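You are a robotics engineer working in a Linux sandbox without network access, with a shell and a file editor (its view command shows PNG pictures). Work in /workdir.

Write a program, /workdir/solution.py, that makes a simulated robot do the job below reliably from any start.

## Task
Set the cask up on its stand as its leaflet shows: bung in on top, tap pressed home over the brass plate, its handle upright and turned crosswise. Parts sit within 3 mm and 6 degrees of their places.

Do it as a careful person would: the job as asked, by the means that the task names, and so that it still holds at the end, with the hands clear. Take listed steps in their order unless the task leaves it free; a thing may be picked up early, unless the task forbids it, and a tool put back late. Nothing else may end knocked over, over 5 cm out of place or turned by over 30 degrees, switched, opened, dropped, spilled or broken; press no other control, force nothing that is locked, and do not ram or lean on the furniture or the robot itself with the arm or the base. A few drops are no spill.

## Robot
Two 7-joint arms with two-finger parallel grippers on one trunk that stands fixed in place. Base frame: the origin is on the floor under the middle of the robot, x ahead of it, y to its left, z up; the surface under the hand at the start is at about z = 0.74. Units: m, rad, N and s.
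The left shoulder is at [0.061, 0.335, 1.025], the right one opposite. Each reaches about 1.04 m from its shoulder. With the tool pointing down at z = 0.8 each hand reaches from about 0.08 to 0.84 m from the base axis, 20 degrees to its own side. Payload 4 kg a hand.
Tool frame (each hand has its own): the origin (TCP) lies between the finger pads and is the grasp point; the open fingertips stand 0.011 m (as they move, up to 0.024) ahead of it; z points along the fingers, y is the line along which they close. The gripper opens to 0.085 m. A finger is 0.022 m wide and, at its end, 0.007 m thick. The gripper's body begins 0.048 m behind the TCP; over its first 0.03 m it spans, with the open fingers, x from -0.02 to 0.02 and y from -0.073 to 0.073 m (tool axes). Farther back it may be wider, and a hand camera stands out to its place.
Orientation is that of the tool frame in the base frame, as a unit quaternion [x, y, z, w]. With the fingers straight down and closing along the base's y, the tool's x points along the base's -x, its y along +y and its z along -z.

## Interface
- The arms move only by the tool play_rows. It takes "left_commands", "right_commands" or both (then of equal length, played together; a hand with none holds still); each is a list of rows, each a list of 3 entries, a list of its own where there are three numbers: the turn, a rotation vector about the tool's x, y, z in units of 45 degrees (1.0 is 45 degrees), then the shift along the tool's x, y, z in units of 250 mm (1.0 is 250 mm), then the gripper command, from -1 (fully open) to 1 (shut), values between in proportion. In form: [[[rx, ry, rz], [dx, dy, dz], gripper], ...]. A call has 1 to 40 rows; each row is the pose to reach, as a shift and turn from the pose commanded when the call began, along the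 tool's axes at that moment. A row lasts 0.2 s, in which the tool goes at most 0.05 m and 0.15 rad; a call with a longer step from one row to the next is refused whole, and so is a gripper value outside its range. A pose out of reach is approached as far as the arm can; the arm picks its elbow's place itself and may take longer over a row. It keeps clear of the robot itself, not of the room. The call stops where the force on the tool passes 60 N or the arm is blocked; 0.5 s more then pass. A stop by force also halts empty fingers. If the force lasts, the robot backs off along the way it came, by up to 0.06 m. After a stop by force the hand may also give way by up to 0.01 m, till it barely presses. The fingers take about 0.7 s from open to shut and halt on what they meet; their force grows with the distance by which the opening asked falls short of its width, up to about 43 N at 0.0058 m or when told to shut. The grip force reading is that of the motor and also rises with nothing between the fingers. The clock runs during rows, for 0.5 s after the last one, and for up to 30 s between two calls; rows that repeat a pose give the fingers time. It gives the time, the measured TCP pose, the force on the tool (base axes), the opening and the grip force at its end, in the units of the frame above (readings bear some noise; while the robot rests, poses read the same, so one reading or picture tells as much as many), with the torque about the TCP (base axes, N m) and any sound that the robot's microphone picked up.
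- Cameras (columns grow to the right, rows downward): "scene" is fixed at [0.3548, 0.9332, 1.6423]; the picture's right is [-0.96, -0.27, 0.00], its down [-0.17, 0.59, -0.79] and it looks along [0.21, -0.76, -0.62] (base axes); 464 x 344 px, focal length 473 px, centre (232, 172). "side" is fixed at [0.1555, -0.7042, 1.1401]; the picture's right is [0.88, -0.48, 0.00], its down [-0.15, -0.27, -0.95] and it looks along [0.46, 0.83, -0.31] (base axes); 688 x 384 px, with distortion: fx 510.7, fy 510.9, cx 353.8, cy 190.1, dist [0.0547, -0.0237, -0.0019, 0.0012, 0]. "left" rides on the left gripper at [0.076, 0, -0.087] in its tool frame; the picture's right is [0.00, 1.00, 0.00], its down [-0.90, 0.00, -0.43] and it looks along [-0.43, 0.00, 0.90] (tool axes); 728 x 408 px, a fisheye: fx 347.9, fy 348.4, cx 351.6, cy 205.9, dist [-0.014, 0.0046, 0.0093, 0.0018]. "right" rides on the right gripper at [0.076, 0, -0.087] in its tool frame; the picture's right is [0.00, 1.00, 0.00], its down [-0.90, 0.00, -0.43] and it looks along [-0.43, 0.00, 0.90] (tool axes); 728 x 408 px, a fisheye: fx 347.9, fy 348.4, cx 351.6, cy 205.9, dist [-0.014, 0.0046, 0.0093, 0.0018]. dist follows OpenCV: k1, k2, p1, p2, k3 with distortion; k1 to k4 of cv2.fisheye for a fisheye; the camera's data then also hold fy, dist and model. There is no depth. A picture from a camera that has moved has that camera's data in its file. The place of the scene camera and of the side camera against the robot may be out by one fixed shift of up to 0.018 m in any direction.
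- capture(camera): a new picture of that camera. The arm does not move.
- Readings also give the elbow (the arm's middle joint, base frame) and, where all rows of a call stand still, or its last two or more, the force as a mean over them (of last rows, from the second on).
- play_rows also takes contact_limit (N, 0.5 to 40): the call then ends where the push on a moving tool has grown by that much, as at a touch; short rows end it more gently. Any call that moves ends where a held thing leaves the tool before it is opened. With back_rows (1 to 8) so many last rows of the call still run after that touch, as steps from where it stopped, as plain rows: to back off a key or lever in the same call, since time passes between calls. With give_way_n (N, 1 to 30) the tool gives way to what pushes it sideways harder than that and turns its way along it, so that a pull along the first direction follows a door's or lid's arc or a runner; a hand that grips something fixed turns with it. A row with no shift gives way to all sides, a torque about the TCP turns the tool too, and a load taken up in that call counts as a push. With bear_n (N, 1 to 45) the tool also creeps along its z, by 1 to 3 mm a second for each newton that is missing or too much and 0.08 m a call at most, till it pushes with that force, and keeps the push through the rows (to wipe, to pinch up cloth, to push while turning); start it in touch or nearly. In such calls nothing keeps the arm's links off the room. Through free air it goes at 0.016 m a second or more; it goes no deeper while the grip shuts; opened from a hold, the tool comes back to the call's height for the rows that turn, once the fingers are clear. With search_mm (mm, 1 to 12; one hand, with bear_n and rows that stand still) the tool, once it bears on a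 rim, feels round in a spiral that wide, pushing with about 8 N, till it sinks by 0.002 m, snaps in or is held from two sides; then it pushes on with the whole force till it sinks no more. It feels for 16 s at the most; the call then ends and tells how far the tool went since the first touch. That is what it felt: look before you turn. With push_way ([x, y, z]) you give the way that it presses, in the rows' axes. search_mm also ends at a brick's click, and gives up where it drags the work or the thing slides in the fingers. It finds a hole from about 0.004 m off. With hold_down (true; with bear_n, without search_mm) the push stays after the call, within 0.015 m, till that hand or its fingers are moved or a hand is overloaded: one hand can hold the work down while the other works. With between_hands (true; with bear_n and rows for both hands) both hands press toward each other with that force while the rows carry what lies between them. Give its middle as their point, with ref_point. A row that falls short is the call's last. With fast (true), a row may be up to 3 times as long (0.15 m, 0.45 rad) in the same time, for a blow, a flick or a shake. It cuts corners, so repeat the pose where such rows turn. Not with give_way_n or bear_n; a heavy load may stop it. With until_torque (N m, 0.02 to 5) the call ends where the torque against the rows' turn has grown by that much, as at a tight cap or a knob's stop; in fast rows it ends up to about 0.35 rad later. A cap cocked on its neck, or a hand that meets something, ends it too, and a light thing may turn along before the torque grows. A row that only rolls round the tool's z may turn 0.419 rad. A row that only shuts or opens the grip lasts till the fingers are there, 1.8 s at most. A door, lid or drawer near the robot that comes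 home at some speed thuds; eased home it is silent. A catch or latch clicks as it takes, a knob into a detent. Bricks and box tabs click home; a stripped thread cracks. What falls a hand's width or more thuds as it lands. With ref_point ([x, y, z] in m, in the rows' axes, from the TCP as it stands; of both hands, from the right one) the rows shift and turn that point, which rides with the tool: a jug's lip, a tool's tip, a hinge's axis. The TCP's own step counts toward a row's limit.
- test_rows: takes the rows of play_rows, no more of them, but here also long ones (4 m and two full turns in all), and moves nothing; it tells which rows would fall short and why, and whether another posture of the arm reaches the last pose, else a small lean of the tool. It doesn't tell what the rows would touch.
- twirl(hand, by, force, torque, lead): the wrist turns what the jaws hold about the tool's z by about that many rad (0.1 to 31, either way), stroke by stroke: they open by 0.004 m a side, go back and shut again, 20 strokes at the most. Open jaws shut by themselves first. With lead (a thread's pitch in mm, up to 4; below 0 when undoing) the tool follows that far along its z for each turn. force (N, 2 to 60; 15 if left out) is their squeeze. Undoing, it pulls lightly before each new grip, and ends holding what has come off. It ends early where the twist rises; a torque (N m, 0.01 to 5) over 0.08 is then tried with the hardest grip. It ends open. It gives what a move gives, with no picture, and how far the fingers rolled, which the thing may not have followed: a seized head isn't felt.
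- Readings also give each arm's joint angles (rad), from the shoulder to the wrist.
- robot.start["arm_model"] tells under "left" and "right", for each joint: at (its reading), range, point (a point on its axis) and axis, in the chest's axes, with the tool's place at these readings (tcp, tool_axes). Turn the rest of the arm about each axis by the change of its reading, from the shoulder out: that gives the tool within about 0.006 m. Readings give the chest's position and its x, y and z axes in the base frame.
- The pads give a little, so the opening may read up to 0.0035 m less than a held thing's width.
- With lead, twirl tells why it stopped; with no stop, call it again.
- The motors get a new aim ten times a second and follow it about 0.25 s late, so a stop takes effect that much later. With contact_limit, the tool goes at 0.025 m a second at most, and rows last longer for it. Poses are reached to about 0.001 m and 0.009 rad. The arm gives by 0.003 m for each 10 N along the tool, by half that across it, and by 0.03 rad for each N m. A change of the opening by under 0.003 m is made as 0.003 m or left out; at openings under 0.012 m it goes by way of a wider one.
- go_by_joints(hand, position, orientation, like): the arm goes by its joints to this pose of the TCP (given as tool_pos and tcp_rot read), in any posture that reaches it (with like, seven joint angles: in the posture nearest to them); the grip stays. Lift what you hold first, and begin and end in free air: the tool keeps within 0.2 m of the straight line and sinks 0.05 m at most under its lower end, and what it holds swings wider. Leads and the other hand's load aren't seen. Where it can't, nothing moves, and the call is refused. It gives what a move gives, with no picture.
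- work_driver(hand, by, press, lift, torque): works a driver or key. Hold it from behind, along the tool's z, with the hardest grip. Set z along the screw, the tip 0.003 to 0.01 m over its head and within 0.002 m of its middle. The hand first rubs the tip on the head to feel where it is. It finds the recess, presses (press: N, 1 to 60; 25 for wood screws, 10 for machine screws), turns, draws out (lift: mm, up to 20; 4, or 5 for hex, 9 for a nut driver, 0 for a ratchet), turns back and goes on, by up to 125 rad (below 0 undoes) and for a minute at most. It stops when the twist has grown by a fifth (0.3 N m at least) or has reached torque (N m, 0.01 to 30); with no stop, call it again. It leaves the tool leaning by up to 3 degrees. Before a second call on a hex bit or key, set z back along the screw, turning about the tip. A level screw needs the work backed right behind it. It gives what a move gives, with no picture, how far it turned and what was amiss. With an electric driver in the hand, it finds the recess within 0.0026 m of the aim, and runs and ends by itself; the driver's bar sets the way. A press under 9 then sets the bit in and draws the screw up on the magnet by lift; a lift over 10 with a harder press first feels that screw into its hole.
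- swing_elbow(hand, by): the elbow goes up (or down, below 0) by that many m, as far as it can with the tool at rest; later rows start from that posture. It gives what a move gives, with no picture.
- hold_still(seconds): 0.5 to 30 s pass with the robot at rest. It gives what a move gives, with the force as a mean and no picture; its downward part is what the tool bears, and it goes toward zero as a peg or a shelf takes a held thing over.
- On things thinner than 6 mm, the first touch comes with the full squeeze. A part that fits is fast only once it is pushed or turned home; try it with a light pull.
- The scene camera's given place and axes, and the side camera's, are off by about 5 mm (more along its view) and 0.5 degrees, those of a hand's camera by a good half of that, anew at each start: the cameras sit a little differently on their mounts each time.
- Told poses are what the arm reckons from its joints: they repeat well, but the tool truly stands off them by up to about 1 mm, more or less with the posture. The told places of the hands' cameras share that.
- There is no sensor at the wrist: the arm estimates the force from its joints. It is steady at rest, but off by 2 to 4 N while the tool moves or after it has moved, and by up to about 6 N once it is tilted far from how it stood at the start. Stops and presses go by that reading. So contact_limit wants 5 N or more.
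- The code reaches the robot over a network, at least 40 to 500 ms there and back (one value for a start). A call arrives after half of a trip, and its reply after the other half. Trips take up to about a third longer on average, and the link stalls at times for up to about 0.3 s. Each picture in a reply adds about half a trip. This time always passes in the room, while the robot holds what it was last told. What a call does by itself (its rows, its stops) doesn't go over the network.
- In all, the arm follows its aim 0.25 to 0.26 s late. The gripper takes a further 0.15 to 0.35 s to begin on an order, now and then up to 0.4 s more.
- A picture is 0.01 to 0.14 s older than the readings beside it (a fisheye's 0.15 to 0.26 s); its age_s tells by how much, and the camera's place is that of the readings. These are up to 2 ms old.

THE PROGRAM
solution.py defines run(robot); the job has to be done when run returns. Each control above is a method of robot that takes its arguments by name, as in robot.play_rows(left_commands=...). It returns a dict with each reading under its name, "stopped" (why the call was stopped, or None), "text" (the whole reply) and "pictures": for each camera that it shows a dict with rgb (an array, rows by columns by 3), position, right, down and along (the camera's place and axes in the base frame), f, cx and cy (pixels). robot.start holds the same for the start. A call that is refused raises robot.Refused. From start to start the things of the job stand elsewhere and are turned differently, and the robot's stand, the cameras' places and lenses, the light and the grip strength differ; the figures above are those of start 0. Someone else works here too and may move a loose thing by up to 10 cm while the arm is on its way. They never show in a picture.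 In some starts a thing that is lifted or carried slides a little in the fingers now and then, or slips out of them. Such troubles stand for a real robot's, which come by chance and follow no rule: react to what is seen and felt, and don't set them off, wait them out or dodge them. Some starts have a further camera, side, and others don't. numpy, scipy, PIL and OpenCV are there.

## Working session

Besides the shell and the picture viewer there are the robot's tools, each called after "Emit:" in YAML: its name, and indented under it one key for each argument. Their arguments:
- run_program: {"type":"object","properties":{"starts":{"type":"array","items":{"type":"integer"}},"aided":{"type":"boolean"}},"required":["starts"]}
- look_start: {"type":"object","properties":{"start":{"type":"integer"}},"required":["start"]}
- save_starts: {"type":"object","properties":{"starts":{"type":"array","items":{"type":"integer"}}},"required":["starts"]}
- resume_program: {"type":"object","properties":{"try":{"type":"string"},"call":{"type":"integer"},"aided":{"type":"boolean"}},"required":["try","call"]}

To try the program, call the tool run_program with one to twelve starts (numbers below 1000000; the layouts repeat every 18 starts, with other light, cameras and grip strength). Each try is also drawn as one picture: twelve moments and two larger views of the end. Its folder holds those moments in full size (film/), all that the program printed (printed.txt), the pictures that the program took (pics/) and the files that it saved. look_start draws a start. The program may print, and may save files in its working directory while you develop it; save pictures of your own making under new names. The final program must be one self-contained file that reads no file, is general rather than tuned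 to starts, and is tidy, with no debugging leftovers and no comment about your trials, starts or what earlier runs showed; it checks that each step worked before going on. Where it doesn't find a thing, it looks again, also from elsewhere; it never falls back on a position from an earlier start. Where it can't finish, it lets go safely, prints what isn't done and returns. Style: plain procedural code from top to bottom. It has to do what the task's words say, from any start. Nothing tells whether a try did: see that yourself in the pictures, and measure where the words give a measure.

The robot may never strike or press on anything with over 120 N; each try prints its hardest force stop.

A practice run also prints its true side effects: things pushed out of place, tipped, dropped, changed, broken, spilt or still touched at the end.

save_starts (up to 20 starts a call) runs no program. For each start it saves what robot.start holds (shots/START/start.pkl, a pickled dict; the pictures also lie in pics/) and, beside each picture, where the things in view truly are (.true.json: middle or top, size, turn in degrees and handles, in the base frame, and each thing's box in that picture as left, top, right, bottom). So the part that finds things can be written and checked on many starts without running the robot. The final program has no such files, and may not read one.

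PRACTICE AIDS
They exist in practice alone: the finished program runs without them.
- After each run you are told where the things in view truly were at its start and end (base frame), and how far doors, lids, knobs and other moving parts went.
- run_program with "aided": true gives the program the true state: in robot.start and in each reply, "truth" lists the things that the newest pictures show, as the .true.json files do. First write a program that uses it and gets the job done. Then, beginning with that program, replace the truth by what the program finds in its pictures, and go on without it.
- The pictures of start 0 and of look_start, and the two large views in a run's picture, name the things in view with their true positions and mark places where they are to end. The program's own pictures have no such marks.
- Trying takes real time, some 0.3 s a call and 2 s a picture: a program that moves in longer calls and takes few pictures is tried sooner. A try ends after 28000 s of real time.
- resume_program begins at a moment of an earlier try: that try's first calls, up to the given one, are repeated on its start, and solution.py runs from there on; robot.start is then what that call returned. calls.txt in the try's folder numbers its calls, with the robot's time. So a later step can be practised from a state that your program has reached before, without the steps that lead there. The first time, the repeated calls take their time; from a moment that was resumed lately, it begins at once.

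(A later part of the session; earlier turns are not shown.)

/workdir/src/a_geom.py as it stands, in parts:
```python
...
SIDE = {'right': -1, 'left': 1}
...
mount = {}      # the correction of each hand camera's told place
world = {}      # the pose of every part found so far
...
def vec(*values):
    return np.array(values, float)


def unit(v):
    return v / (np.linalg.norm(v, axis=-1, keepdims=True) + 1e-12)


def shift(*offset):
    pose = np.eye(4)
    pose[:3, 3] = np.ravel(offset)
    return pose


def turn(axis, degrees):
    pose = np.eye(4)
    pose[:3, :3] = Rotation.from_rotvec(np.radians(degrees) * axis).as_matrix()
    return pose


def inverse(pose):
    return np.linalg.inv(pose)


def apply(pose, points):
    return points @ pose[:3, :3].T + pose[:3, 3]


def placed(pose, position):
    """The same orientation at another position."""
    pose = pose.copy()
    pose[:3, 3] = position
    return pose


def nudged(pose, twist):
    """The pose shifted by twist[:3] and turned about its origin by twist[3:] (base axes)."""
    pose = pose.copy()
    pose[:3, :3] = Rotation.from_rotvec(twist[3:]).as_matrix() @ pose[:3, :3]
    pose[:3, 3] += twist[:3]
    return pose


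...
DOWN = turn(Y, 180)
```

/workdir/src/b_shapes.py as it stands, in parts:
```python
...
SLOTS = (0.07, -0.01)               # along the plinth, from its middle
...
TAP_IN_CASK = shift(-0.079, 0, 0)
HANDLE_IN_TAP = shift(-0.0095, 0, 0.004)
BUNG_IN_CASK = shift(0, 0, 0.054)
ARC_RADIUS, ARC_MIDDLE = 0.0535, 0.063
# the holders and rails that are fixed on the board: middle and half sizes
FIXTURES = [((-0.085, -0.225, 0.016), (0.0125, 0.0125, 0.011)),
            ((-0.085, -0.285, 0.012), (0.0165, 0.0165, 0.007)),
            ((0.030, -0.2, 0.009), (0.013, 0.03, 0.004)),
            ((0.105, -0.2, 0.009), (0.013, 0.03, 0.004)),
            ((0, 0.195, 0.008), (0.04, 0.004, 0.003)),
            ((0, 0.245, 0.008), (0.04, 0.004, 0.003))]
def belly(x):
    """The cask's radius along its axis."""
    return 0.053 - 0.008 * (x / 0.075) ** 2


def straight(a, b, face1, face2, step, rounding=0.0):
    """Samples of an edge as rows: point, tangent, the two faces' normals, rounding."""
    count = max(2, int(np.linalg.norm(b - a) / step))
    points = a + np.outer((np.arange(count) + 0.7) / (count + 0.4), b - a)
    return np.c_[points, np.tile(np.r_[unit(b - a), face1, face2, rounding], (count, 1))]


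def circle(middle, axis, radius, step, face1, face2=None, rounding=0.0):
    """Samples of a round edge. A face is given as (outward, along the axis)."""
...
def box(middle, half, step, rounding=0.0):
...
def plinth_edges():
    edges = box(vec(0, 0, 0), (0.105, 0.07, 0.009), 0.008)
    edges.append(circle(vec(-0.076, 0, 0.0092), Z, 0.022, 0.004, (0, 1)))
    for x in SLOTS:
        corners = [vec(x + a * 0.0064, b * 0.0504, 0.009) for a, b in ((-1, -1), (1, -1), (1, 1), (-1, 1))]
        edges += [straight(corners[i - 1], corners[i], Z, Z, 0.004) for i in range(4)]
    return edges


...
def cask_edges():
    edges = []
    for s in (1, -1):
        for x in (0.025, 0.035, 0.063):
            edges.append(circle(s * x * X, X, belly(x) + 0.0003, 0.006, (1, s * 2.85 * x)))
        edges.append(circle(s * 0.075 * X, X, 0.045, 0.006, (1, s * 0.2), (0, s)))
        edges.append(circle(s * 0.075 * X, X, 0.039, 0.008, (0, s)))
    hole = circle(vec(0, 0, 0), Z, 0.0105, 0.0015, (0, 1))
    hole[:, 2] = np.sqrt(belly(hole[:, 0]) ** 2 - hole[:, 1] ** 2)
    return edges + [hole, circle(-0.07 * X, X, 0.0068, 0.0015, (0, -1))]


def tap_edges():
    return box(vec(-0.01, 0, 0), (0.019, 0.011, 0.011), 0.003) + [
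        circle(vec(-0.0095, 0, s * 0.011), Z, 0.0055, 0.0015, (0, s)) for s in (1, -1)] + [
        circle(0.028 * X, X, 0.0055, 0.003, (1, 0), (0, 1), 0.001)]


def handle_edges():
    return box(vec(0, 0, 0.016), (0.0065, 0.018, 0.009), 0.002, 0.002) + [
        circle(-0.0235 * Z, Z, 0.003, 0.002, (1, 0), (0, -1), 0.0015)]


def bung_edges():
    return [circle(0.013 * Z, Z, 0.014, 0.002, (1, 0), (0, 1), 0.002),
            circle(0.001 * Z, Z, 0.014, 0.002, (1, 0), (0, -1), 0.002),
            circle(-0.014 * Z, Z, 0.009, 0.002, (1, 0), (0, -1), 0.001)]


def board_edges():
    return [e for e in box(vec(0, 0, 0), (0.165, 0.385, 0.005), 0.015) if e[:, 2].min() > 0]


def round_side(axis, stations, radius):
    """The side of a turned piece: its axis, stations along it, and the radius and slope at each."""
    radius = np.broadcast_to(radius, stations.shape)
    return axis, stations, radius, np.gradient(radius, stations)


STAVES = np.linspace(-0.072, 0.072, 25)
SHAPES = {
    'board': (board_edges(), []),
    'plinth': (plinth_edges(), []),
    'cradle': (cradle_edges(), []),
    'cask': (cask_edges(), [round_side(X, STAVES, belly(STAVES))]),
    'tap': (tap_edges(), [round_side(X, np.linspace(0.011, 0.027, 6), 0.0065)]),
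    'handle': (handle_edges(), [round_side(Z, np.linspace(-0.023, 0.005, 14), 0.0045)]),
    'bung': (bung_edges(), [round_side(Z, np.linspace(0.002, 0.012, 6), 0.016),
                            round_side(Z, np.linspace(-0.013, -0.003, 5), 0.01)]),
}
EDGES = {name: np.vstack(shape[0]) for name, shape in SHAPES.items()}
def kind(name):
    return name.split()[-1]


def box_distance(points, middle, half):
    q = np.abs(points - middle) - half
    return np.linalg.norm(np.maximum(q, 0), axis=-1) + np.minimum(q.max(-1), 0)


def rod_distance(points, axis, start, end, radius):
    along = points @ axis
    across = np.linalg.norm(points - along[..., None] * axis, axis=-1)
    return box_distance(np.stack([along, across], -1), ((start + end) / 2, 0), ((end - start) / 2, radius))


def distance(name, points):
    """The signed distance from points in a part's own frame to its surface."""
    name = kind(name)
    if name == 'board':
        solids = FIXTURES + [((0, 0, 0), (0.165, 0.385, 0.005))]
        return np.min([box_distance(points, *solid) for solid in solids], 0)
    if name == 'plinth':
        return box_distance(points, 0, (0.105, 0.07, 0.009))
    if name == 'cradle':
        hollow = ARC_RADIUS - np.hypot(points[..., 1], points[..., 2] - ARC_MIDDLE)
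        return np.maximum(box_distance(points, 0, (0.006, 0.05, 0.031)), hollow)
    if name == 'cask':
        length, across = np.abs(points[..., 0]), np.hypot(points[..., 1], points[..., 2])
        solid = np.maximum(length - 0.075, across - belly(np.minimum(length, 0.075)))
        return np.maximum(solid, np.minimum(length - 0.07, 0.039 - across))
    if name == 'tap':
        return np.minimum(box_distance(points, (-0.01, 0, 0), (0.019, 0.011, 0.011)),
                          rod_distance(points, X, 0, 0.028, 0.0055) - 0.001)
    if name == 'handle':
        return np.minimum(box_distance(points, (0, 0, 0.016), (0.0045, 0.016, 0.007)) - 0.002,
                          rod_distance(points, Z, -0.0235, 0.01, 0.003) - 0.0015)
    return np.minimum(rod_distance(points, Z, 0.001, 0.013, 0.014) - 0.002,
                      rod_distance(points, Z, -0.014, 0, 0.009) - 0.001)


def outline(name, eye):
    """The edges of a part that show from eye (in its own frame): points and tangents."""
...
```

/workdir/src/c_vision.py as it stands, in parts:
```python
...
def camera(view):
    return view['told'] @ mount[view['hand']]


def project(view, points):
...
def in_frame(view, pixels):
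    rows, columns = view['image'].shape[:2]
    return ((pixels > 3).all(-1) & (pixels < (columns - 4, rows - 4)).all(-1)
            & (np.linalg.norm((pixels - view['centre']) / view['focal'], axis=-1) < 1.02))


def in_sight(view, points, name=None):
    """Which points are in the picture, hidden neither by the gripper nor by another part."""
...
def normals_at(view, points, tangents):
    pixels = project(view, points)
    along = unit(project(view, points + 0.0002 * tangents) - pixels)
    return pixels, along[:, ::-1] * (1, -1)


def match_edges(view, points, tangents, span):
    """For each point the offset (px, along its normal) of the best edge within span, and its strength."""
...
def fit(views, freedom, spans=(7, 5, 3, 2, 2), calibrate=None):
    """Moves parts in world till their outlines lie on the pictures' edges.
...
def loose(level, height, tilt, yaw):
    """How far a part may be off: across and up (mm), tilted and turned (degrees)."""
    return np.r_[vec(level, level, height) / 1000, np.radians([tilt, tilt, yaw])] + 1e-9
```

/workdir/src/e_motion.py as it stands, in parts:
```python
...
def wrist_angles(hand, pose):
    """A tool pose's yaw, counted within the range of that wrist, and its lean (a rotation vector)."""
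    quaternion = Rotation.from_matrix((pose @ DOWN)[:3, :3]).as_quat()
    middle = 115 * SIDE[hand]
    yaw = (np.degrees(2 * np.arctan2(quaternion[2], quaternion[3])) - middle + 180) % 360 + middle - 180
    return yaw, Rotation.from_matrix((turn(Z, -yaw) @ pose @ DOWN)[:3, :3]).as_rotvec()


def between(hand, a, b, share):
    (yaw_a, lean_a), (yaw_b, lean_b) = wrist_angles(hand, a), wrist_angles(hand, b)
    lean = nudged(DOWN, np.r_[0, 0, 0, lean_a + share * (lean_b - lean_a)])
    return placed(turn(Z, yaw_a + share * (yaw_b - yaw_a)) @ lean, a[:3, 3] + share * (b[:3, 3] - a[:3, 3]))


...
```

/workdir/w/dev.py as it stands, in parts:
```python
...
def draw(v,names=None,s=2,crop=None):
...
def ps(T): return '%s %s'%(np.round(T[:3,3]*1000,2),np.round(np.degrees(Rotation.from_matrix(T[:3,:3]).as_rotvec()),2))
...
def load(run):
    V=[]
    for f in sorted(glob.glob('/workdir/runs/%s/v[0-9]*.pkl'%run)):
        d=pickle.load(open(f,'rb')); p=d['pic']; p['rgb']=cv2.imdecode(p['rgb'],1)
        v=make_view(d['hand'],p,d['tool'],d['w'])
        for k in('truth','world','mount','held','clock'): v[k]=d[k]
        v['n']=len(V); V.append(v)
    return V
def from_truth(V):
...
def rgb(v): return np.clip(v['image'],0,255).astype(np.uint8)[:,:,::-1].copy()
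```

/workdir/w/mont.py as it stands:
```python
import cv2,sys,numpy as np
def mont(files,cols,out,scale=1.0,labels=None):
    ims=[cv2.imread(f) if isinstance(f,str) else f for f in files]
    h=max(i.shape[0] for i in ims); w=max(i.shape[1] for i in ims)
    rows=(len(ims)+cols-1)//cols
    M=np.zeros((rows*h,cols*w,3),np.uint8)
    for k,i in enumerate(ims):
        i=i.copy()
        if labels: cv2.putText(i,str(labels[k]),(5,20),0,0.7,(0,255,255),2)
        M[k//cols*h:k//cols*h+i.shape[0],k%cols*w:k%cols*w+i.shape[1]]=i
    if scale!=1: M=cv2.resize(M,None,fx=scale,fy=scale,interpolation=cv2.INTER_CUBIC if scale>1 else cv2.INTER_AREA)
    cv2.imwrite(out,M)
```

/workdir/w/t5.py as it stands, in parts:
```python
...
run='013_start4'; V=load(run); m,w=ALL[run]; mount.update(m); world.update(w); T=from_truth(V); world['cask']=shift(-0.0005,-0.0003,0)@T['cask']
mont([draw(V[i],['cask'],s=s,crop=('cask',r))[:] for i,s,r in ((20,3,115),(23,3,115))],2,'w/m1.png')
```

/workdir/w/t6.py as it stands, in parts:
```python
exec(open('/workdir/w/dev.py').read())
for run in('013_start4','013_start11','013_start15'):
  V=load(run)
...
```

Emit:
run_program:
  starts: [6]
  aided: true

```text
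start 6: the program ran to its end; ended at 100 s after 53 calls; force stops 0; side effects: none; picture: runs/015_start6/film.png
truly, at the start (base frame, m): cask cradle middle [0.589, -0.2, 0.781], turned -90.0 degrees; cask cradle middle [0.664, -0.2, 0.781], turned -90.0 degrees; small oak cask middle [0.559, 0.22, 0.803], turned -90.0 degrees; tap handle middle [0.453, -0.258, 0.775], turned -153.0 degrees; wooden bung middle [0.417, -0.205, 0.765], turned -74.0 degrees; wooden cask tap middle [0.47, -0.16, 0.761], turned -90.0 degrees; cask plinth middle [0.559, 0.0, 0.759], turned -90.0 degrees; cask work board middle [0.559, 0.0, 0.756], turned -90.0 degrees
truly, at the end (base frame, m): cask cradle middle [0.589, -0.2, 0.781], turned -90.0 degrees; cask cradle middle [0.664, -0.2, 0.781], turned -90.0 degrees; small oak cask middle [0.559, 0.22, 0.803], turned -90.0 degrees; tap handle middle [0.453, -0.258, 0.775], turned -153.0 degrees; wooden bung middle [0.417, -0.205, 0.765], turned -74.0 degrees; wooden cask tap middle [0.47, -0.16, 0.761], turned -90.0 degrees; cask plinth middle [0.559, 0.0, 0.759], turned -90.0 degrees; cask work board middle [0.559, 0.0, 0.756], turned -90.0 degrees; cask leaflet middle [0.893, -0.103, 0.873], turned -97.0 degrees
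1.3361]
right -45 [-0.375, 0.002, 0.021, 1.684, 0.0, 1.456, 2.751] [0.0591, -0.3349, 1.4462]
left 10 [0.456, 0.716, -0.429, 1.367, 0.482, 1.056, 1.963] [0.309, 0.215, 1.3441]
left 90 [0.504, 0.817, -0.187, 1.077, 0.141, 1.26, 0.894] [0.3299, 0.1869, 1.3139]
left 170 [0.721, 0.649, 0.145, 1.414, -0.017, 0.927, -0.426] [0.255, 0.166, 1.36]
left 170 [0.307, 0.567, 0.161, 1.337, -0.091, 1.244, 0.035] [0.2781, 0.2671, 1.3789]
left 220 [0.012, 1.004, 0.222, 0.623, -0.433, 1.89, -0.613] [0.416, 0.3311, 1.2489]
no left [0.6  0.17 0.95] (np.float64(130.0), array([-4.06610430e-18, -3.49065850e-01,  1.80077404e-17])) left hand would fall short: row 2, 3 (row 2: joint 6 at its end (1 is at the shoulder); short by 0.047 m and 0.663 rad; another posture of the arm reaches the last pose) [0.012, 1.004, 0.222, 0.623, -0.433, 1.89, -0.613]
no left [0.56 0.15 0.95] (np.float64(90.0), array([ 0.        , -0.34906585,  0.        ])) left hand would fall short: row 2 (row 2: joint 6 at its end (1 is at the shoulder); short by 0.062 m and 0.96 rad; another posture of the arm reaches the last pose) [0.012, 1.004, 0.222, 0.623, -0.433, 1.89, -0.613]
no left [0.49 0.16 0.94] (np.float64(40.0), array([-1.59170433e-18, -5.23598776e-01,  2.69285337e-17])) left hand would fall short: row 2, 3 (row 2: joint 6 at its end (1 is at the shoulder); short by 0.052 m and 0.908 rad; another posture of the arm reaches the last pose) [0.012, 1.004, 0.222, 0.623, -0.433, 1.89, -0.613]
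no left [0.44 0.22 0.92] (np.float64(0.0), array([ 0.        , -0.61086524,  0.        ])) left hand would fall short: row 2, 4, 5 (row 2: joint 6 at its end (1 is at the shoulder); short by 0.06 m and 1.134 rad; another posture of the arm reaches the last pose) [0.012, 1.004, 0.222, 0.623, -0.433, 1.89, -0.613]
no left [0.44 0.27 0.91] (np.float64(-30.0), array([ 1.07069608e-17, -6.98131701e-01, -8.04059563e-18])) left hand would fall short: row 2, 3 (row 2: joint 6 at its end (1 is at the shoulder); short by 0.04 m and 0.942 rad; another posture of the arm reaches the last pose) [0.012, 1.004, 0.222, 0.623, -0.433, 1.89, -0.613]
no left [0.49 0.22 0.89] (np.float64(0.0), array([ 0.        , -0.34906585,  0.        ])) left hand would fall short: row 2 (row 2: joint 6 at its end (1 is at the shoulder); short by 0.046 m and 1.082 rad; another posture of the arm reaches the last pose) [0.012, 1.004, 0.222, 0.623, -0.433, 1.89, -0.613]
left 0 [-0.047, 1.065, -0.799, 0.686, 0.529, 1.874, 2.697] [0.4249, 0.3549, 1.233]
```

```bash
cd /workdir; cut -c1-330 runs/015_start6/printed.txt | head -22
```

```text
right -170 [0.452, 0.682, -0.318, 1.426, 0.353, 0.93, -0.709] [0.3, -0.2202, 1.353]
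right -90 [0.293, 0.906, -0.686, 1.094, 0.546, 1.307, 0.649] [0.3769, -0.242, 1.2871]
right -10 [0.195, 0.99, -0.969, 1.105, 0.775, 1.391, 1.927] [0.404, -0.2701, 1.2599]
right -10 [0.553, 0.668, -0.625, 1.747, 1.127, 0.99, 1.19] [0.2831, -0.1998, 1.357]
no right [0.7  0.01 1.09] (np.float64(-5.0), array([-6.62589818e-19, -1.74532925e-01,  1.94331062e-18])) right hand would fall short: row 1 (row 1: joint 4 at its end (1 is at the shoulder); short by 0.034 m and 0.035 rad; no clear posture reaches the last pose from here; it does with the tool turned by [0.332, -0.401, 0.07] rad
no right [0.74 0.04 1.04] (np.float64(-30.0), array([ 4.14565483e-18, -1.74532925e-01,  1.39035263e-17])) right hand would fall short: row 1 (row 1: joint 4 at its end (1 is at the shoulder); short by 0.067 m and 0.105 rad; no clear posture reaches the last pose from here; it does with the tool turned by [0.454, -0.262, 0.087] r
right -5 [-0.091, 0.468, -0.668, 2.002, 1.004, 0.609, 1.775] [0.2451, -0.3529, 1.4019]
right -40 [0.356, 0.606, -0.452, 1.759, 0.963, 1.005, 1.098] [0.2839, -0.2529, 1.372]
right -90 [0.534, 0.995, -0.281, 0.801, 0.621, 1.728, 0.822] [0.3662, -0.1562, 1.2549]
no right [ 0.65 -0.16  0.91] (np.float64(-135.0), array([ 3.42143669e-18, -3.49065850e-01, -1.09371854e-18])) right hand would fall short: row 2 (row 2: joint 6 at its end (1 is at the shoulder); short by 0.032 m and 0.279 rad; another posture of the arm reaches the last pose) [0.534, 0.995, -0.281, 0.801, 0.621, 1.728, 0.822]
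right -180 [0.22, 1.023, 0.101, 0.62, -0.113, 1.676, -0.164] [0.4122, -0.2569, 1.2431]
right -235 [-0.031, 1.038, 0.063, 0.677, -0.387, 1.705, -0.887] [0.423, -0.3472, 1.238]
right -90 [0.469, 0.702, -0.215, 1.566, 0.513, 1.222, 0.654] [0.3038, -0.2129, 1.3469]
right -230 [0.112, 0.674, 0.188, 1.553, -0.4, 1.206, -0.623] [0.3219, -0.306, 1.353]
right -10 [-0.112, 0.51, -0.595, 1.995, 0.63, 0.66, 2.072] [0.26, -0.3589, 1.3942]
right 5 [0.86, 0.749, -0.559, 1.257, 0.942, 1.173, 1.602] [0.2499, -0.1189, 1.3361]
right -45 [-0.375, 0.002, 0.021, 1.684, 0.0, 1.456, 2.751] [0.0591, -0.3349, 1.4462]
left 10 [0.456, 0.716, -0.429, 1.367, 0.482, 1.056, 1.963] [0.309, 0.215, 1.3441]
left 90 [0.504, 0.817, -0.187, 1.077, 0.141, 1.26, 0.894] [0.3299, 0.1869, 1.3139]
left 170 [0.721, 0.649, 0.145, 1.414, -0.017, 0.927, -0.426] [0.255, 0.166, 1.36]
left 170 [0.307, 0.567, 0.161, 1.337, -0.091, 1.244, 0.035] [0.2781, 0.2671, 1.3789]
left 220 [0.012, 1.004, 0.222, 0.623, -0.433, 1.89, -0.613] [0.416, 0.3311, 1.2489]
```

```bash
cd /workdir; python3 - <<'E'
p='src/e_motion.py'; s=open(p).read()
s=s.replace("(turn(Z, -yaw) @ pose @ DOWN)[:3, :3]","(pose @ DOWN @ turn(Z, -yaw))[:3, :3]")
s=s.replace("""    lean = nudged(DOWN, np.r_[0, 0, 0, lean_a + share * (lean_b - lean_a)])
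    return placed(turn(Z, yaw_a + share * (yaw_b - yaw_a)) @ lean, a[:3, 3] + share * (b[:3, 3] - a[:3, 3]))
""","""    upright = placed(turn(Z, yaw_a + share * (yaw_b - yaw_a)) @ DOWN, a[:3, 3])
    return nudged(upright, np.r_[share * (b[:3, 3] - a[:3, 3]), lean_a + share * (lean_b - lean_a)])
""")
open(p,'w').write(s)
E
cat > w/bundle.py <<'E'
exec(open('/workdir/w/dev.py').read())
P=dict(r0=54.,r1=46.,h1=24.2,h2=34.1,h3=62.2,h4=74.,hoop=0.4,chi=39.5,rec=69.,th=6.8,bh=10.4,bz=0.,
 arcr=55.,arcm=63.,cw=50.,ct=6.,ctop=31.,
 tb=11.,tf=9.,tr=-29.,tx=-9.5,thr=5.4,sr=6.5,sl=29.,
 hw=6.5,hl=18.,hb=7.,htop=25.,hs=4.5,hf=-25.,
 br=16.,bt=15.,bl=-1.,bs=10.,bf=-15.,
 px=105.,py=70.,pz=9.,sw=6.4,sly=50.4,dz=0.2,bx=165.,by=385.)
def build(P):
    g={k:v/1000 for k,v in P.items()}
    global belly
    belly=lambda x:g['r0']-(g['r0']-g['r1'])*(x/0.075)**2
    def C(m,a,r,n,*f):
        return circle(m,a,r,2*np.pi*r/(n+0.5),*f)
    def S(a,b,f1,f2,n,r=0.): return straight(a,b,f1,f2,np.linalg.norm(b-a)/(n+0.5),r)
    e=[]
    for s in(1,-1):
        for x in(g['h1'],g['h2'],g['h3'],g['h4']): e.append(C(s*x*X,X,belly(x)+g['hoop'],50,(1,s*2.85*x)))
        e.append(C(s*0.075*X,X,g['chi'],30,(0,s)))
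    hole=C(vec(0,0,0),Z,g['bh'],40,(0,1)); hole[:,2]=np.sqrt(belly(hole[:,0])**2-hole[:,1]**2)+g['bz']
    SHAPES['cask']=(e+[hole,C(-g['rec']*X,X,g['th'],28,(0,-1))],[round_side(X,STAVES,belly(STAVES))])
    horn=np.arccos((g['arcm']-g['ctop'])/g['arcr'])
    arc=[(g['arcr']*np.sin(a),g['arcm']-g['arcr']*np.cos(a)) for a in np.linspace(horn,-horn,13)]
    pr=[vec(0,y,z) for y,z in [(-g['cw'],-0.031),(g['cw'],-0.031),(g['cw'],g['ctop'])]+arc+[(-g['cw'],g['ctop'])]]
    F=[unit(np.cross(pr[i]-pr[i-1],X)) for i in range(len(pr))]; e=[]
    for i,c in enumerate(pr):
        e+=[S(pr[i-1]+g['ct']*s,c+g['ct']*s,F[i],s,15 if i<3 else 2) for s in(X,-X)]
        if F[i]@F[(i+1)%len(F)]<0.9: e.append(S(c-g['ct']*X,c+g['ct']*X,F[i],F[(i+1)%len(F)],4))
    SHAPES['cradle']=(e,[])
    SHAPES['tap']=(box(vec((g['tf']+g['tr'])/2,0,0),((g['tf']-g['tr'])/2,g['tb'],g['tb']),0.00293)+[C(vec(g['tx'],0,s*g['tb']),Z,g['thr'],22,(0,s)) for s in(1,-1)]+[C((g['sl']-0.001)*X,X,g['sr']-0.001,16,(1,0),(0,1),0.001)],[round_side(X,np.linspace(0.011,0.026,6),g['sr'])])
    SHAPES['handle']=(box(vec(0,0,(g['hb']+g['htop'])/2),(g['hw'],g['hl'],(g['htop']-g['hb'])/2),0.00193,0.002)+[C((g['hf']+0.0015)*Z,Z,g['hs']-0.0015,16,(1,0),(0,-1),0.0015)],[round_side(Z,np.linspace(-0.022,0.005,14),g['hs'])])
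    SHAPES['bung']=([C((g['bt']-0.002)*Z,Z,g['br']-0.002,44,(1,0),(0,1),0.002),C((g['bl']+0.002)*Z,Z,g['br']-0.002,44,(1,0),(0,-1),0.002),C((g['bf']+0.001)*Z,Z,g['bs']-0.001,28,(1,0),(0,-1),0.001)],[round_side(Z,np.linspace(0.002,0.012,6),g['br']),round_side(Z,np.linspace(-0.013,-0.003,5),g['bs'])])
    e=box(vec(0,0,g['pz']-0.009),(g['px'],g['py'],0.009),0.0079)+[C(vec(-0.076,0,g['pz']+g['dz']),Z,0.022,34,(0,1))]
    for x in SLOTS:
        c=[vec(x+a*g['sw'],b*g['sly'],g['pz']) for a,b in((-1,-1),(1,-1),(1,1),(-1,1))]; e+=[straight(c[i-1],c[i],Z,Z,0.0039) for i in range(4)]
    SHAPES['plinth']=(e,[])
    SHAPES['board']=([e for e in box(vec(0,0,0),(g['bx'],g['by'],0.005),0.0149) if e[:,2].min()>0],[])
    for k in SHAPES: EDGES[k]=np.vstack(SHAPES[k][0])
OWN={'cask':'r0 r1 h1 h2 h3 h4 hoop chi rec th bh bz','cradle':'arcr arcm cw ct ctop','tap':'tb tf tr tx thr sr sl','handle':'hw hl hb htop hs hf','bung':'br bt bl bs bf','plinth':'px py sw sly dz','board':'bx by'}
_d=distance
def distance(n,p): return _d(n,p)+0.0022*(kind(n)!='board')
runs=['014_start6','014_start10','013_start4','013_start11']; D=[]
build(P)
for run in runs:
    V=load(run); world.clear(); world.update(from_truth(V)); mount.update(left=np.eye(4),right=np.eye(4))
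    for h in SIDE: fit([v for v in V if v['hand']==h],{'plinth':loose(1,0,0,0.3)},spans=(10,7,5,3,2,2),calibrate=h)
    for v in V: v['told']=camera(v)
    D.append((V,dict(world)))
mount.update(left=np.eye(4),right=np.eye(4))
keys=list(P); nP=len(keys)
for it,span in enumerate((4,3,3,2,2)):
    idx={}; sig=[2.0]*nP
    def slot(k,s):
        if k not in idx: idx[k]=len(sig); sig.extend(s)
        return idx[k]
    blocks=[]
    for ri,(V,W) in enumerate(D):
        world.clear(); world.update(W); build(P)
        for v in V:
            eye=camera(v); vi=slot((ri,v['n']),[0.001]*3+[0.002]*3)
            for n in W:
                oi=slot((ri,n),[0.002,0.002,0.003 if n=='cask' else 1e-5,0.02 if n=='cask' else 1e-5,0.005 if n=='cask' else 1e-5,0.02])
                le=apply(inverse(W[n]),eye[:3,3]); p,t=outline(n,le); pw=apply(W[n],p)
                ok=in_sight(v,pw,n) if len(p) else np.zeros(0,bool)
                if ok.sum()<6 or np.linalg.norm(le)>0.42: continue
                q,nn,o,st=match_edges(v,pw[ok],(t@W[n][:3,:3].T)[ok],span)
                pull=np.stack([((project(v,pw[ok]+1e-5*a)-q)*nn).sum(1)/1e-5 for a in(X,Y,Z)],1)
                blocks.append(dict(n=n,le=le,p=p,ok=ok,pl=pull@W[n][:3,:3],o=o,st=st,cols=list(range(vi,vi+6))+list(range(oi,oi+6)),J=[-np.c_[pull,np.cross(pw[ok]-eye[:3,3],pull)],np.c_[pull,np.cross(pw[ok]-W[n][:3,3],pull)]]))
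    for k in OWN:
        for key in OWN[k].split():
            Q=dict(P); Q[key]+=1e-4; build(Q)
            for b in blocks:
                if kind(b['n'])==k:
                    p,_=outline(k,b['le']); b['cols'].append(keys.index(key))
                    b['J'].append((((p-b['p'])[b['ok']]*b['pl']).sum(1)/1e-4 if len(p)==len(b['p']) else 0*b['o'])[:,None])
    sig=np.array(sig); x=np.zeros(len(sig))
    for sc in(span,span/2,span/3,span/4):
        H=np.diag(1/sig**2); g=np.zeros(len(sig))
        for b in blocks:
            J=np.hstack(b['J']); c=b['cols']; w=b['st']/(1+((b['o']-J@x[c])/sc)**2)**2
            H[np.ix_(c,c)]+=J.T*w@J; g[c]+=J.T*w@b['o']
        x=np.linalg.solve(H,g)
    for i,k in enumerate(keys): P[k]+=x[i]
    for (ri,k),i in idx.items():
        if isinstance(k,str): D[ri][1][k]=nudged(D[ri][1][k],x[i:i+6])
        else: D[ri][0][k]['told']=nudged(D[ri][0][k]['told'],x[i:i+6])
    print(it,{k:round(float(np.median(np.abs(np.concatenate([b['o'][b['st']>.5] for b in blocks if kind(b['n'])==k])))),2) for k in OWN})
for k in OWN: print(k,{a:round(float(P[a]),2) for a in OWN[k].split()})
for V,W in D: print(ps(W['cask']))
build(P); V,W=D[1]; world.update(W)
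pickle.dump([([v['told'] for v in V],W) for V,W in D],open('w/bundle.pkl','wb'))
Ls=[v for v in V if v['hand']=='left']
mont([draw(v,['cask'],s=2,crop=('cask',150)) for v in (Ls[-2],Ls[-3])],2,'w/m1.png')
E
time python3 w/bundle.py
```

```text
0 {'cask': 0.75, 'cradle': 0.61, 'tap': 0.71, 'handle': 0.63, 'bung': 0.79, 'plinth': 0.47, 'board': 0.84}
1 {'cask': 0.21, 'cradle': 0.2, 'tap': 0.29, 'handle': 0.21, 'bung': 0.26, 'plinth': 0.2, 'board': 0.15}
2 {'cask': 0.2, 'cradle': 0.2, 'tap': 0.28, 'handle': 0.21, 'bung': 0.26, 'plinth': 0.2, 'board': 0.14}
3 {'cask': 0.2, 'cradle': 0.19, 'tap': 0.28, 'handle': 0.2, 'bung': 0.24, 'plinth': 0.2, 'board': 0.14}
4 {'cask': 0.2, 'cradle': 0.19, 'tap': 0.28, 'handle': 0.2, 'bung': 0.23, 'plinth': 0.19, 'board': 0.13}
cask {'r0': 55.03, 'r1': 46.21, 'h1': 24.03, 'h2': 34.03, 'h3': 62.07, 'h4': 73.95, 'hoop': 0.03, 'chi': 39.76, 'rec': 68.18, 'th': 7.04, 'bh': 10.28, 'bz': -0.35}
cradle {'arcr': 53.94, 'arcm': 61.65, 'cw': 49.82, 'ct': 5.82, 'ctop': 30.87}
tap {'tb': 10.93, 'tf': 9.71, 'tr': -29.18, 'tx': -9.14, 'thr': 5.25, 'sr': 6.69, 'sl': 28.33}
handle {'hw': 6.19, 'hl': 17.61, 'hb': 7.62, 'htop': 24.9, 'hs': 4.64, 'hf': -23.94}
bung {'br': 15.9, 'bt': 14.79, 'bl': -2.25, 'bs': 10.0, 'bf': -13.35}
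plinth {'px': 104.82, 'py': 70.04, 'sw': 6.39, 'sly': 50.28, 'dz': 0.66}
board {'bx': 164.24, 'by': 384.24}
[558.53 220.67 803.44] [ 0.05 -0.    0.05]
[558.46 369.8  803.47] [ 0.11  0.02 -0.01]
[558.15 219.88 803.56] [ 0.26 -0.1   0.05]
[408.45 220.88 803.46] [ 0.19 -0.07  0.13]
real	0m32.417s
user	0m32.310s
sys	0m0.252s
```

View /workdir/w/m1.png

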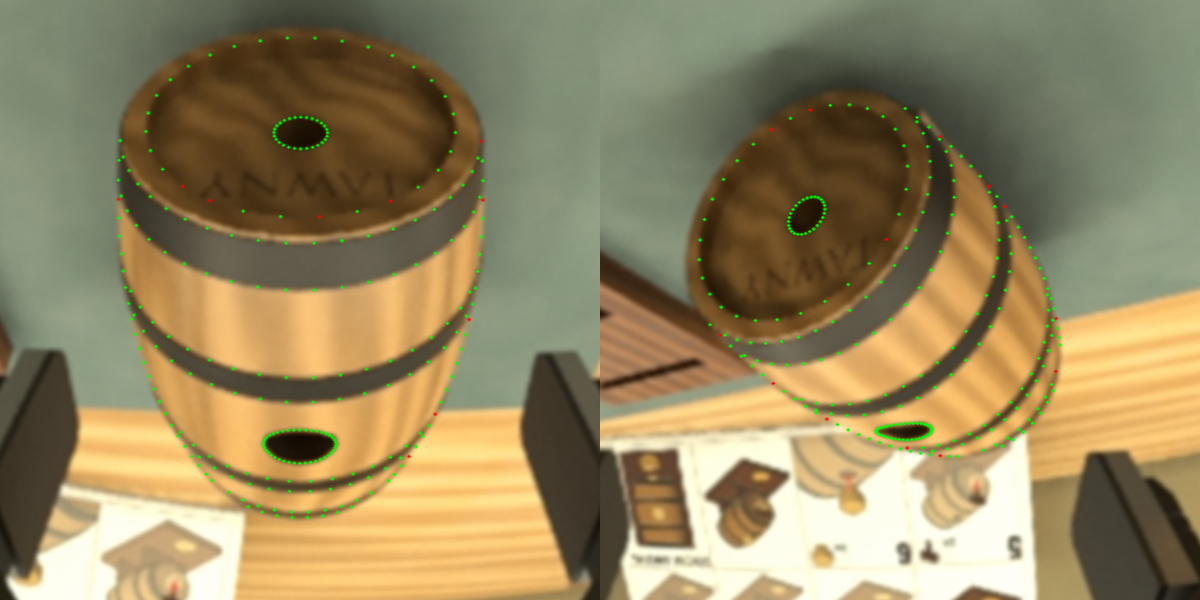

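```bash
cd /workdir; python3 - <<'E'
p='src/b_shapes.py'; s=open(p).read()
def R(a,b):
    global s
    assert a in s,a
    s=s.replace(a,b)
R("ARC_RADIUS, ARC_MIDDLE = 0.0535, 0.063","ARC_RADIUS, ARC_MIDDLE = 0.054, 0.0617")
R("0.053 - 0.008 * (x / 0.075) ** 2","0.055 - 0.0088 * (x / 0.075) ** 2")
R("vec(-0.076, 0, 0.0092)","vec(-0.076, 0, 0.0096)")
R("""        for x in (0.025, 0.035, 0.063):
            edges.append(circle(s * x * X, X, belly(x) + 0.0003, 0.006, (1, s * 2.85 * x)))
        edges.append(circle(s * 0.075 * X, X, 0.045, 0.006, (1, s * 0.2), (0, s)))
        edges.append(circle(s * 0.075 * X, X, 0.039, 0.008, (0, s)))
    hole = circle(vec(0, 0, 0), Z, 0.0105, 0.0015, (0, 1))
    hole[:, 2] = np.sqrt(belly(hole[:, 0]) ** 2 - hole[:, 1] ** 2)
    return edges + [hole, circle(-0.07 * X, X, 0.0068, 0.0015, (0, -1))]
""","""        for x in (0.024, 0.034, 0.062, 0.074):
            edges.append(circle(s * x * X, X, belly(x), 0.006, (1, s * 3.1 * x)))
        edges.append(circle(s * 0.0745 * X, X, 0.0455, 0.006, (1, s * 0.2), (0, s), 0.0005))
        edges.append(circle(s * 0.075 * X, X, 0.0398, 0.008, (0, s)))
    hole = circle(vec(0, 0, 0), Z, 0.0103, 0.0012, (0, 1))
    hole[:, 2] = np.sqrt(belly(hole[:, 0]) ** 2 - hole[:, 1] ** 2) - 0.0002
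    return edges + [hole, circle(-0.0684 * X, X, 0.007, 0.0012, (0, -1))]
""")
R("np.minimum(length - 0.07, 0.039 - across)","np.minimum(length - 0.0684, 0.0398 - across)")
R("""box(vec(-0.01, 0, 0), (0.019, 0.011, 0.011), 0.003) + [
        circle(vec(-0.0095, 0, s * 0.011), Z, 0.0055, 0.0015, (0, s)) for s in (1, -1)] + [
        circle(0.028 * X, X, 0.0055, 0.003, (1, 0), (0, 1), 0.001)]""","""box(vec(-0.0095, 0, 0), (0.0195, 0.011, 0.011), 0.003) + [
        circle(vec(-0.0092, 0, s * 0.011), Z, 0.0052, 0.0015, (0, s)) for s in (1, -1)] + [
        circle(0.027 * X, X, 0.0051, 0.003, (1, 0), (0, 1), 0.0015)]""")
R("HANDLE_IN_TAP = shift(-0.0095","HANDLE_IN_TAP = shift(-0.0092")
R("box_distance(points, (-0.01, 0, 0), (0.019, 0.011, 0.011))","box_distance(points, (-0.0095, 0, 0), (0.0195, 0.011, 0.011))")
R("rod_distance(points, X, 0, 0.028, 0.0055) - 0.001)","rod_distance(points, X, 0, 0.027, 0.0051) - 0.0015)")
R("np.linspace(0.011, 0.027, 6), 0.0065","np.linspace(0.012, 0.026, 6), 0.0066")
R("box(vec(0, 0, 0.016), (0.0065, 0.018, 0.009), 0.002, 0.002)","box(vec(0, 0, 0.0162), (0.0063, 0.0177, 0.0087), 0.002, 0.002)")
R("circle(-0.0235 * Z, Z, 0.003, 0.002, (1, 0), (0, -1), 0.0015)","circle(-0.0222 * Z, Z, 0.0027, 0.002, (1, 0), (0, -1), 0.002)")
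R("np.linspace(-0.023, 0.005, 14), 0.0045","np.linspace(-0.021, 0.005, 14), 0.0047")
R("box_distance(points, (0, 0, 0.016), (0.0045, 0.016, 0.007)) - 0.002","box_distance(points, (0, 0, 0.0162), (0.0043, 0.0157, 0.0067)) - 0.002")
R("rod_distance(points, Z, -0.0235, 0.01, 0.003) - 0.0015","rod_distance(points, Z, -0.0222, 0.01, 0.0027) - 0.002")
R("circle(0.013 * Z, Z, 0.014,","circle(0.0128 * Z, Z, 0.014,")
R("circle(0.001 * Z, Z, 0.014,","circle(-0.0002 * Z, Z, 0.014,")
R("circle(-0.014 * Z, Z, 0.009, 0.002, (1, 0), (0, -1), 0.001)","circle(-0.012 * Z, Z, 0.008, 0.002, (1, 0), (0, -1), 0.002)")
R("np.linspace(0.002, 0.012, 6), 0.016","np.linspace(0.001, 0.012, 6), 0.016")
R("np.linspace(-0.013, -0.003, 5), 0.01","np.linspace(-0.011, -0.004, 4), 0.01")
R("rod_distance(points, Z, 0.001, 0.013, 0.014) - 0.002","rod_distance(points, Z, -0.0002, 0.0128, 0.014) - 0.002")
R("rod_distance(points, Z, -0.014, 0, 0.009) - 0.001","rod_distance(points, Z, -0.012, 0, 0.008) - 0.002")
R("(0.165, 0.385, 0.005), 0.015","(0.1643, 0.3843, 0.005), 0.015")
R("solids = FIXTURES + [((0, 0, 0), (0.165, 0.385, 0.005))]","solids = FIXTURES + [((0, 0, 0), (0.1643, 0.3843, 0.005))]")
open(p,'w').write(s)
E
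cat > w/fix.py <<'E'
exec(open('/workdir/w/dev.py').read())
from scipy.optimize import minimize
Bd=pickle.load(open('w/bundle.pkl','rb')); runs=['014_start6','014_start10','013_start4','013_start11']
V=[]
for ri in (1,2,3):
    W=load(runs[ri])
    for v,t in zip(W,Bd[ri][0]): v['told']=t; v['W']=Bd[ri][1]
    V+=W
V5=load('013_start5'); world.update(from_truth(V5))
fit([v for v in V5 if v['hand']=='left'],{'plinth':loose(1,0,0,0.3)},spans=(10,7,5,3,2,2),calibrate='left')
for v in V5[22:]: v['told']=camera(v); v['W']=dict(world); V.append(v)
mount['left']=np.eye(4)
def ortho(v,cx,cy,r,z,s=4000):
    g=np.arange(-r,r,1/s); xx,yy=np.meshgrid(cx+g,cy+g,indexing='ij'); p=apply(v['W']['board'],np.stack([xx,yy,0*xx+z],-1)); q=project(v,p).astype(np.float32)
    im=cv2.remap(rgb(v),q[...,0],q[...,1],cv2.INTER_CUBIC)
    return im
def score(par,views):
    x,y,hx,hy,top=par/1000; E=np.vstack([e for e in box(vec(x,y,(top+0.005)/2),(hx,hy,(top-0.005)/2),0.003)]); tot=0;n=0
    for v in views:
        T=v['W']['board']; eye=apply(inverse(T),camera(v)[:3,3]); s=unit(eye-E[:,:3]); ok=np.maximum((s*E[:,6:9]).sum(1),(s*E[:,9:12]).sum(1))>0.1
        q,nn=normals_at(v,apply(T,E[ok,:3]),E[ok,3:6]); a=(q+nn).astype(np.float32); b=(q-nn).astype(np.float32)
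        A=cv2.remap(v['image'],a[None,:,0],a[None,:,1],1)[0]; Bb=cv2.remap(v['image'],b[None,:,0],b[None,:,1],1)[0]
        tot+=np.minimum(np.linalg.norm(A-Bb,axis=1)/((A+Bb).mean(1)/2+40),0.6).mean(); n+=1
    return -tot/n
for f in [(-85,-225,11,11,27),(-85,-285,16,16,19),(20,-200,3,25,11),(40,-200,3,25,11),(95,-200,3,25,11),(115,-200,3,25,11),(0,195,40,4,11),(0,245,40,4,11)]:
    c=vec(f[0],f[1],8)/1000
    views=[v for v in V if np.linalg.norm(apply(v['W']['board'],c)-camera(v)[:3,3])<0.36 and in_frame(v,project(v,apply(v['W']['board'],c)))]
    if f[1]>0: views=V[-2:]; f=(0,f[1],50,4,11)
    best=None
    for k in range(4):
        r=minimize(score,vec(*f)+np.random.randn(5)*1.5*(k>0),args=(views,),method='Powell',bounds=[(a-min(7,max(abs(a)-1,7*(i<2))),a+7) for i,a in enumerate(f)],options=dict(xtol=0.05,ftol=1e-3))
        if best is None or r.fun<best.fun: best=r
    print(f,len(views),best.x.round(1),round(best.fun,3))
L=[v for v in V if any('cask leaflet'==t['name'] for t in v['truth'])]
mont([ortho(V[-2],0,0.22,0.075,0.011),ortho(V[-1],0,0.22,0.075,0.011)],2,'w/m1.png',scale=0.7)
E
time python3 w/fix.py
```

```text
(-85, -225, 11, 11, 27) 34 [ -85.1 -230.1   12.9   12.9   27. ] -0.372
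(-85, -285, 16, 16, 19) 22 [ -85.1 -292.    18.     9.8   14.7] -0.325
(20, -200, 3, 25, 11) 34 [  19.3 -194.9    3.2   24.7   12.8] -0.295
(40, -200, 3, 25, 11) 33 [  40.4 -202.6    3.3   27.5   12.5] -0.233
(95, -200, 3, 25, 11) 31 [  94.6 -202.3    3.3   27.8   12.5] -0.316
(115, -200, 3, 25, 11) 29 [ 111.3 -203.9    4.2   23.2    5.3] -0.192
(0, 195, 50, 4, 11) 2 [  2.2 196.8  45.    2.7   8.7] -0.195
(0, 245, 50, 4, 11) 2 [ -1.9 249.8  43.    3.6   9.8] -0.31/workdir/w/fix.py:31: OptimizeWarning: Initial guess is not within the specified bounds
  r=minimize(score,vec(*f)+np.random.randn(5)*1.5*(k>0),args=(views,),method='Powell',bounds=[(a-min(7,max(abs(a)-1,7*(i<2))),a+7) for i,a in enumerate(f)],options=dict(xtol=0.05,ftol=1e-3))

real	0m20.420s
user	0m20.387s
sys	0m0.204s
```

View /workdir/w/m1.png

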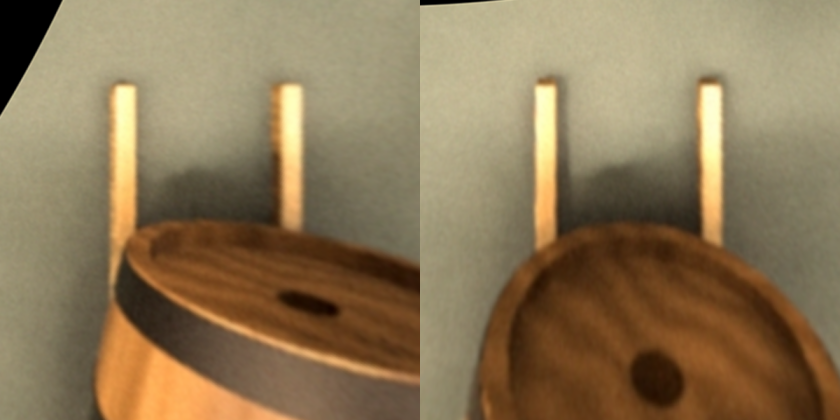

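```bash
cd /workdir; sed -i 's/^for f in \[.*/for f in [(-85,-300,18,18,16),(-85,-300,18,18,20)]:/' w/fix.py; python3 - <<'E'
s=open('/workdir/w/fix.py').read()
s=s[:s.index("L=[v for v in V if any")]+'''
out=[]
for v in V:
    t=[t for t in v['truth'] if t['name']=='cask leaflet']
    if t and v['n'] in(0,1) :
        t=t[0]; T=shift(t['centre'])@turn(Z,t['yaw']+90); im=rgb(v)
        pts=[vec(-0.0965,-0.21,-0.133),vec(-0.0965,0.21,-0.133),vec(0.038,0.21,0.132),vec(0.038,-0.21,0.132)]
        for i in range(4):
            for q in project(v,apply(T,np.linspace(pts[i-1],pts[i],30))): cv2.circle(im,tuple(q.astype(int)),1,(255,0,255),-1)
        out.append(im)
mont(out[:4],2,'w/m1.png')
'''
open('/workdir/w/fix.py','w').write(s)
E
python3 w/fix.py 2>&1 | tail -2
```

```text
(-85, -300, 18, 18, 16) 21 [ -85.1 -300.3   18.1   18.2   14.9] -0.415
(-85, -300, 18, 18, 20) 21 [ -85.2 -300.3   18.1   18.2   14.9] -0.415
```

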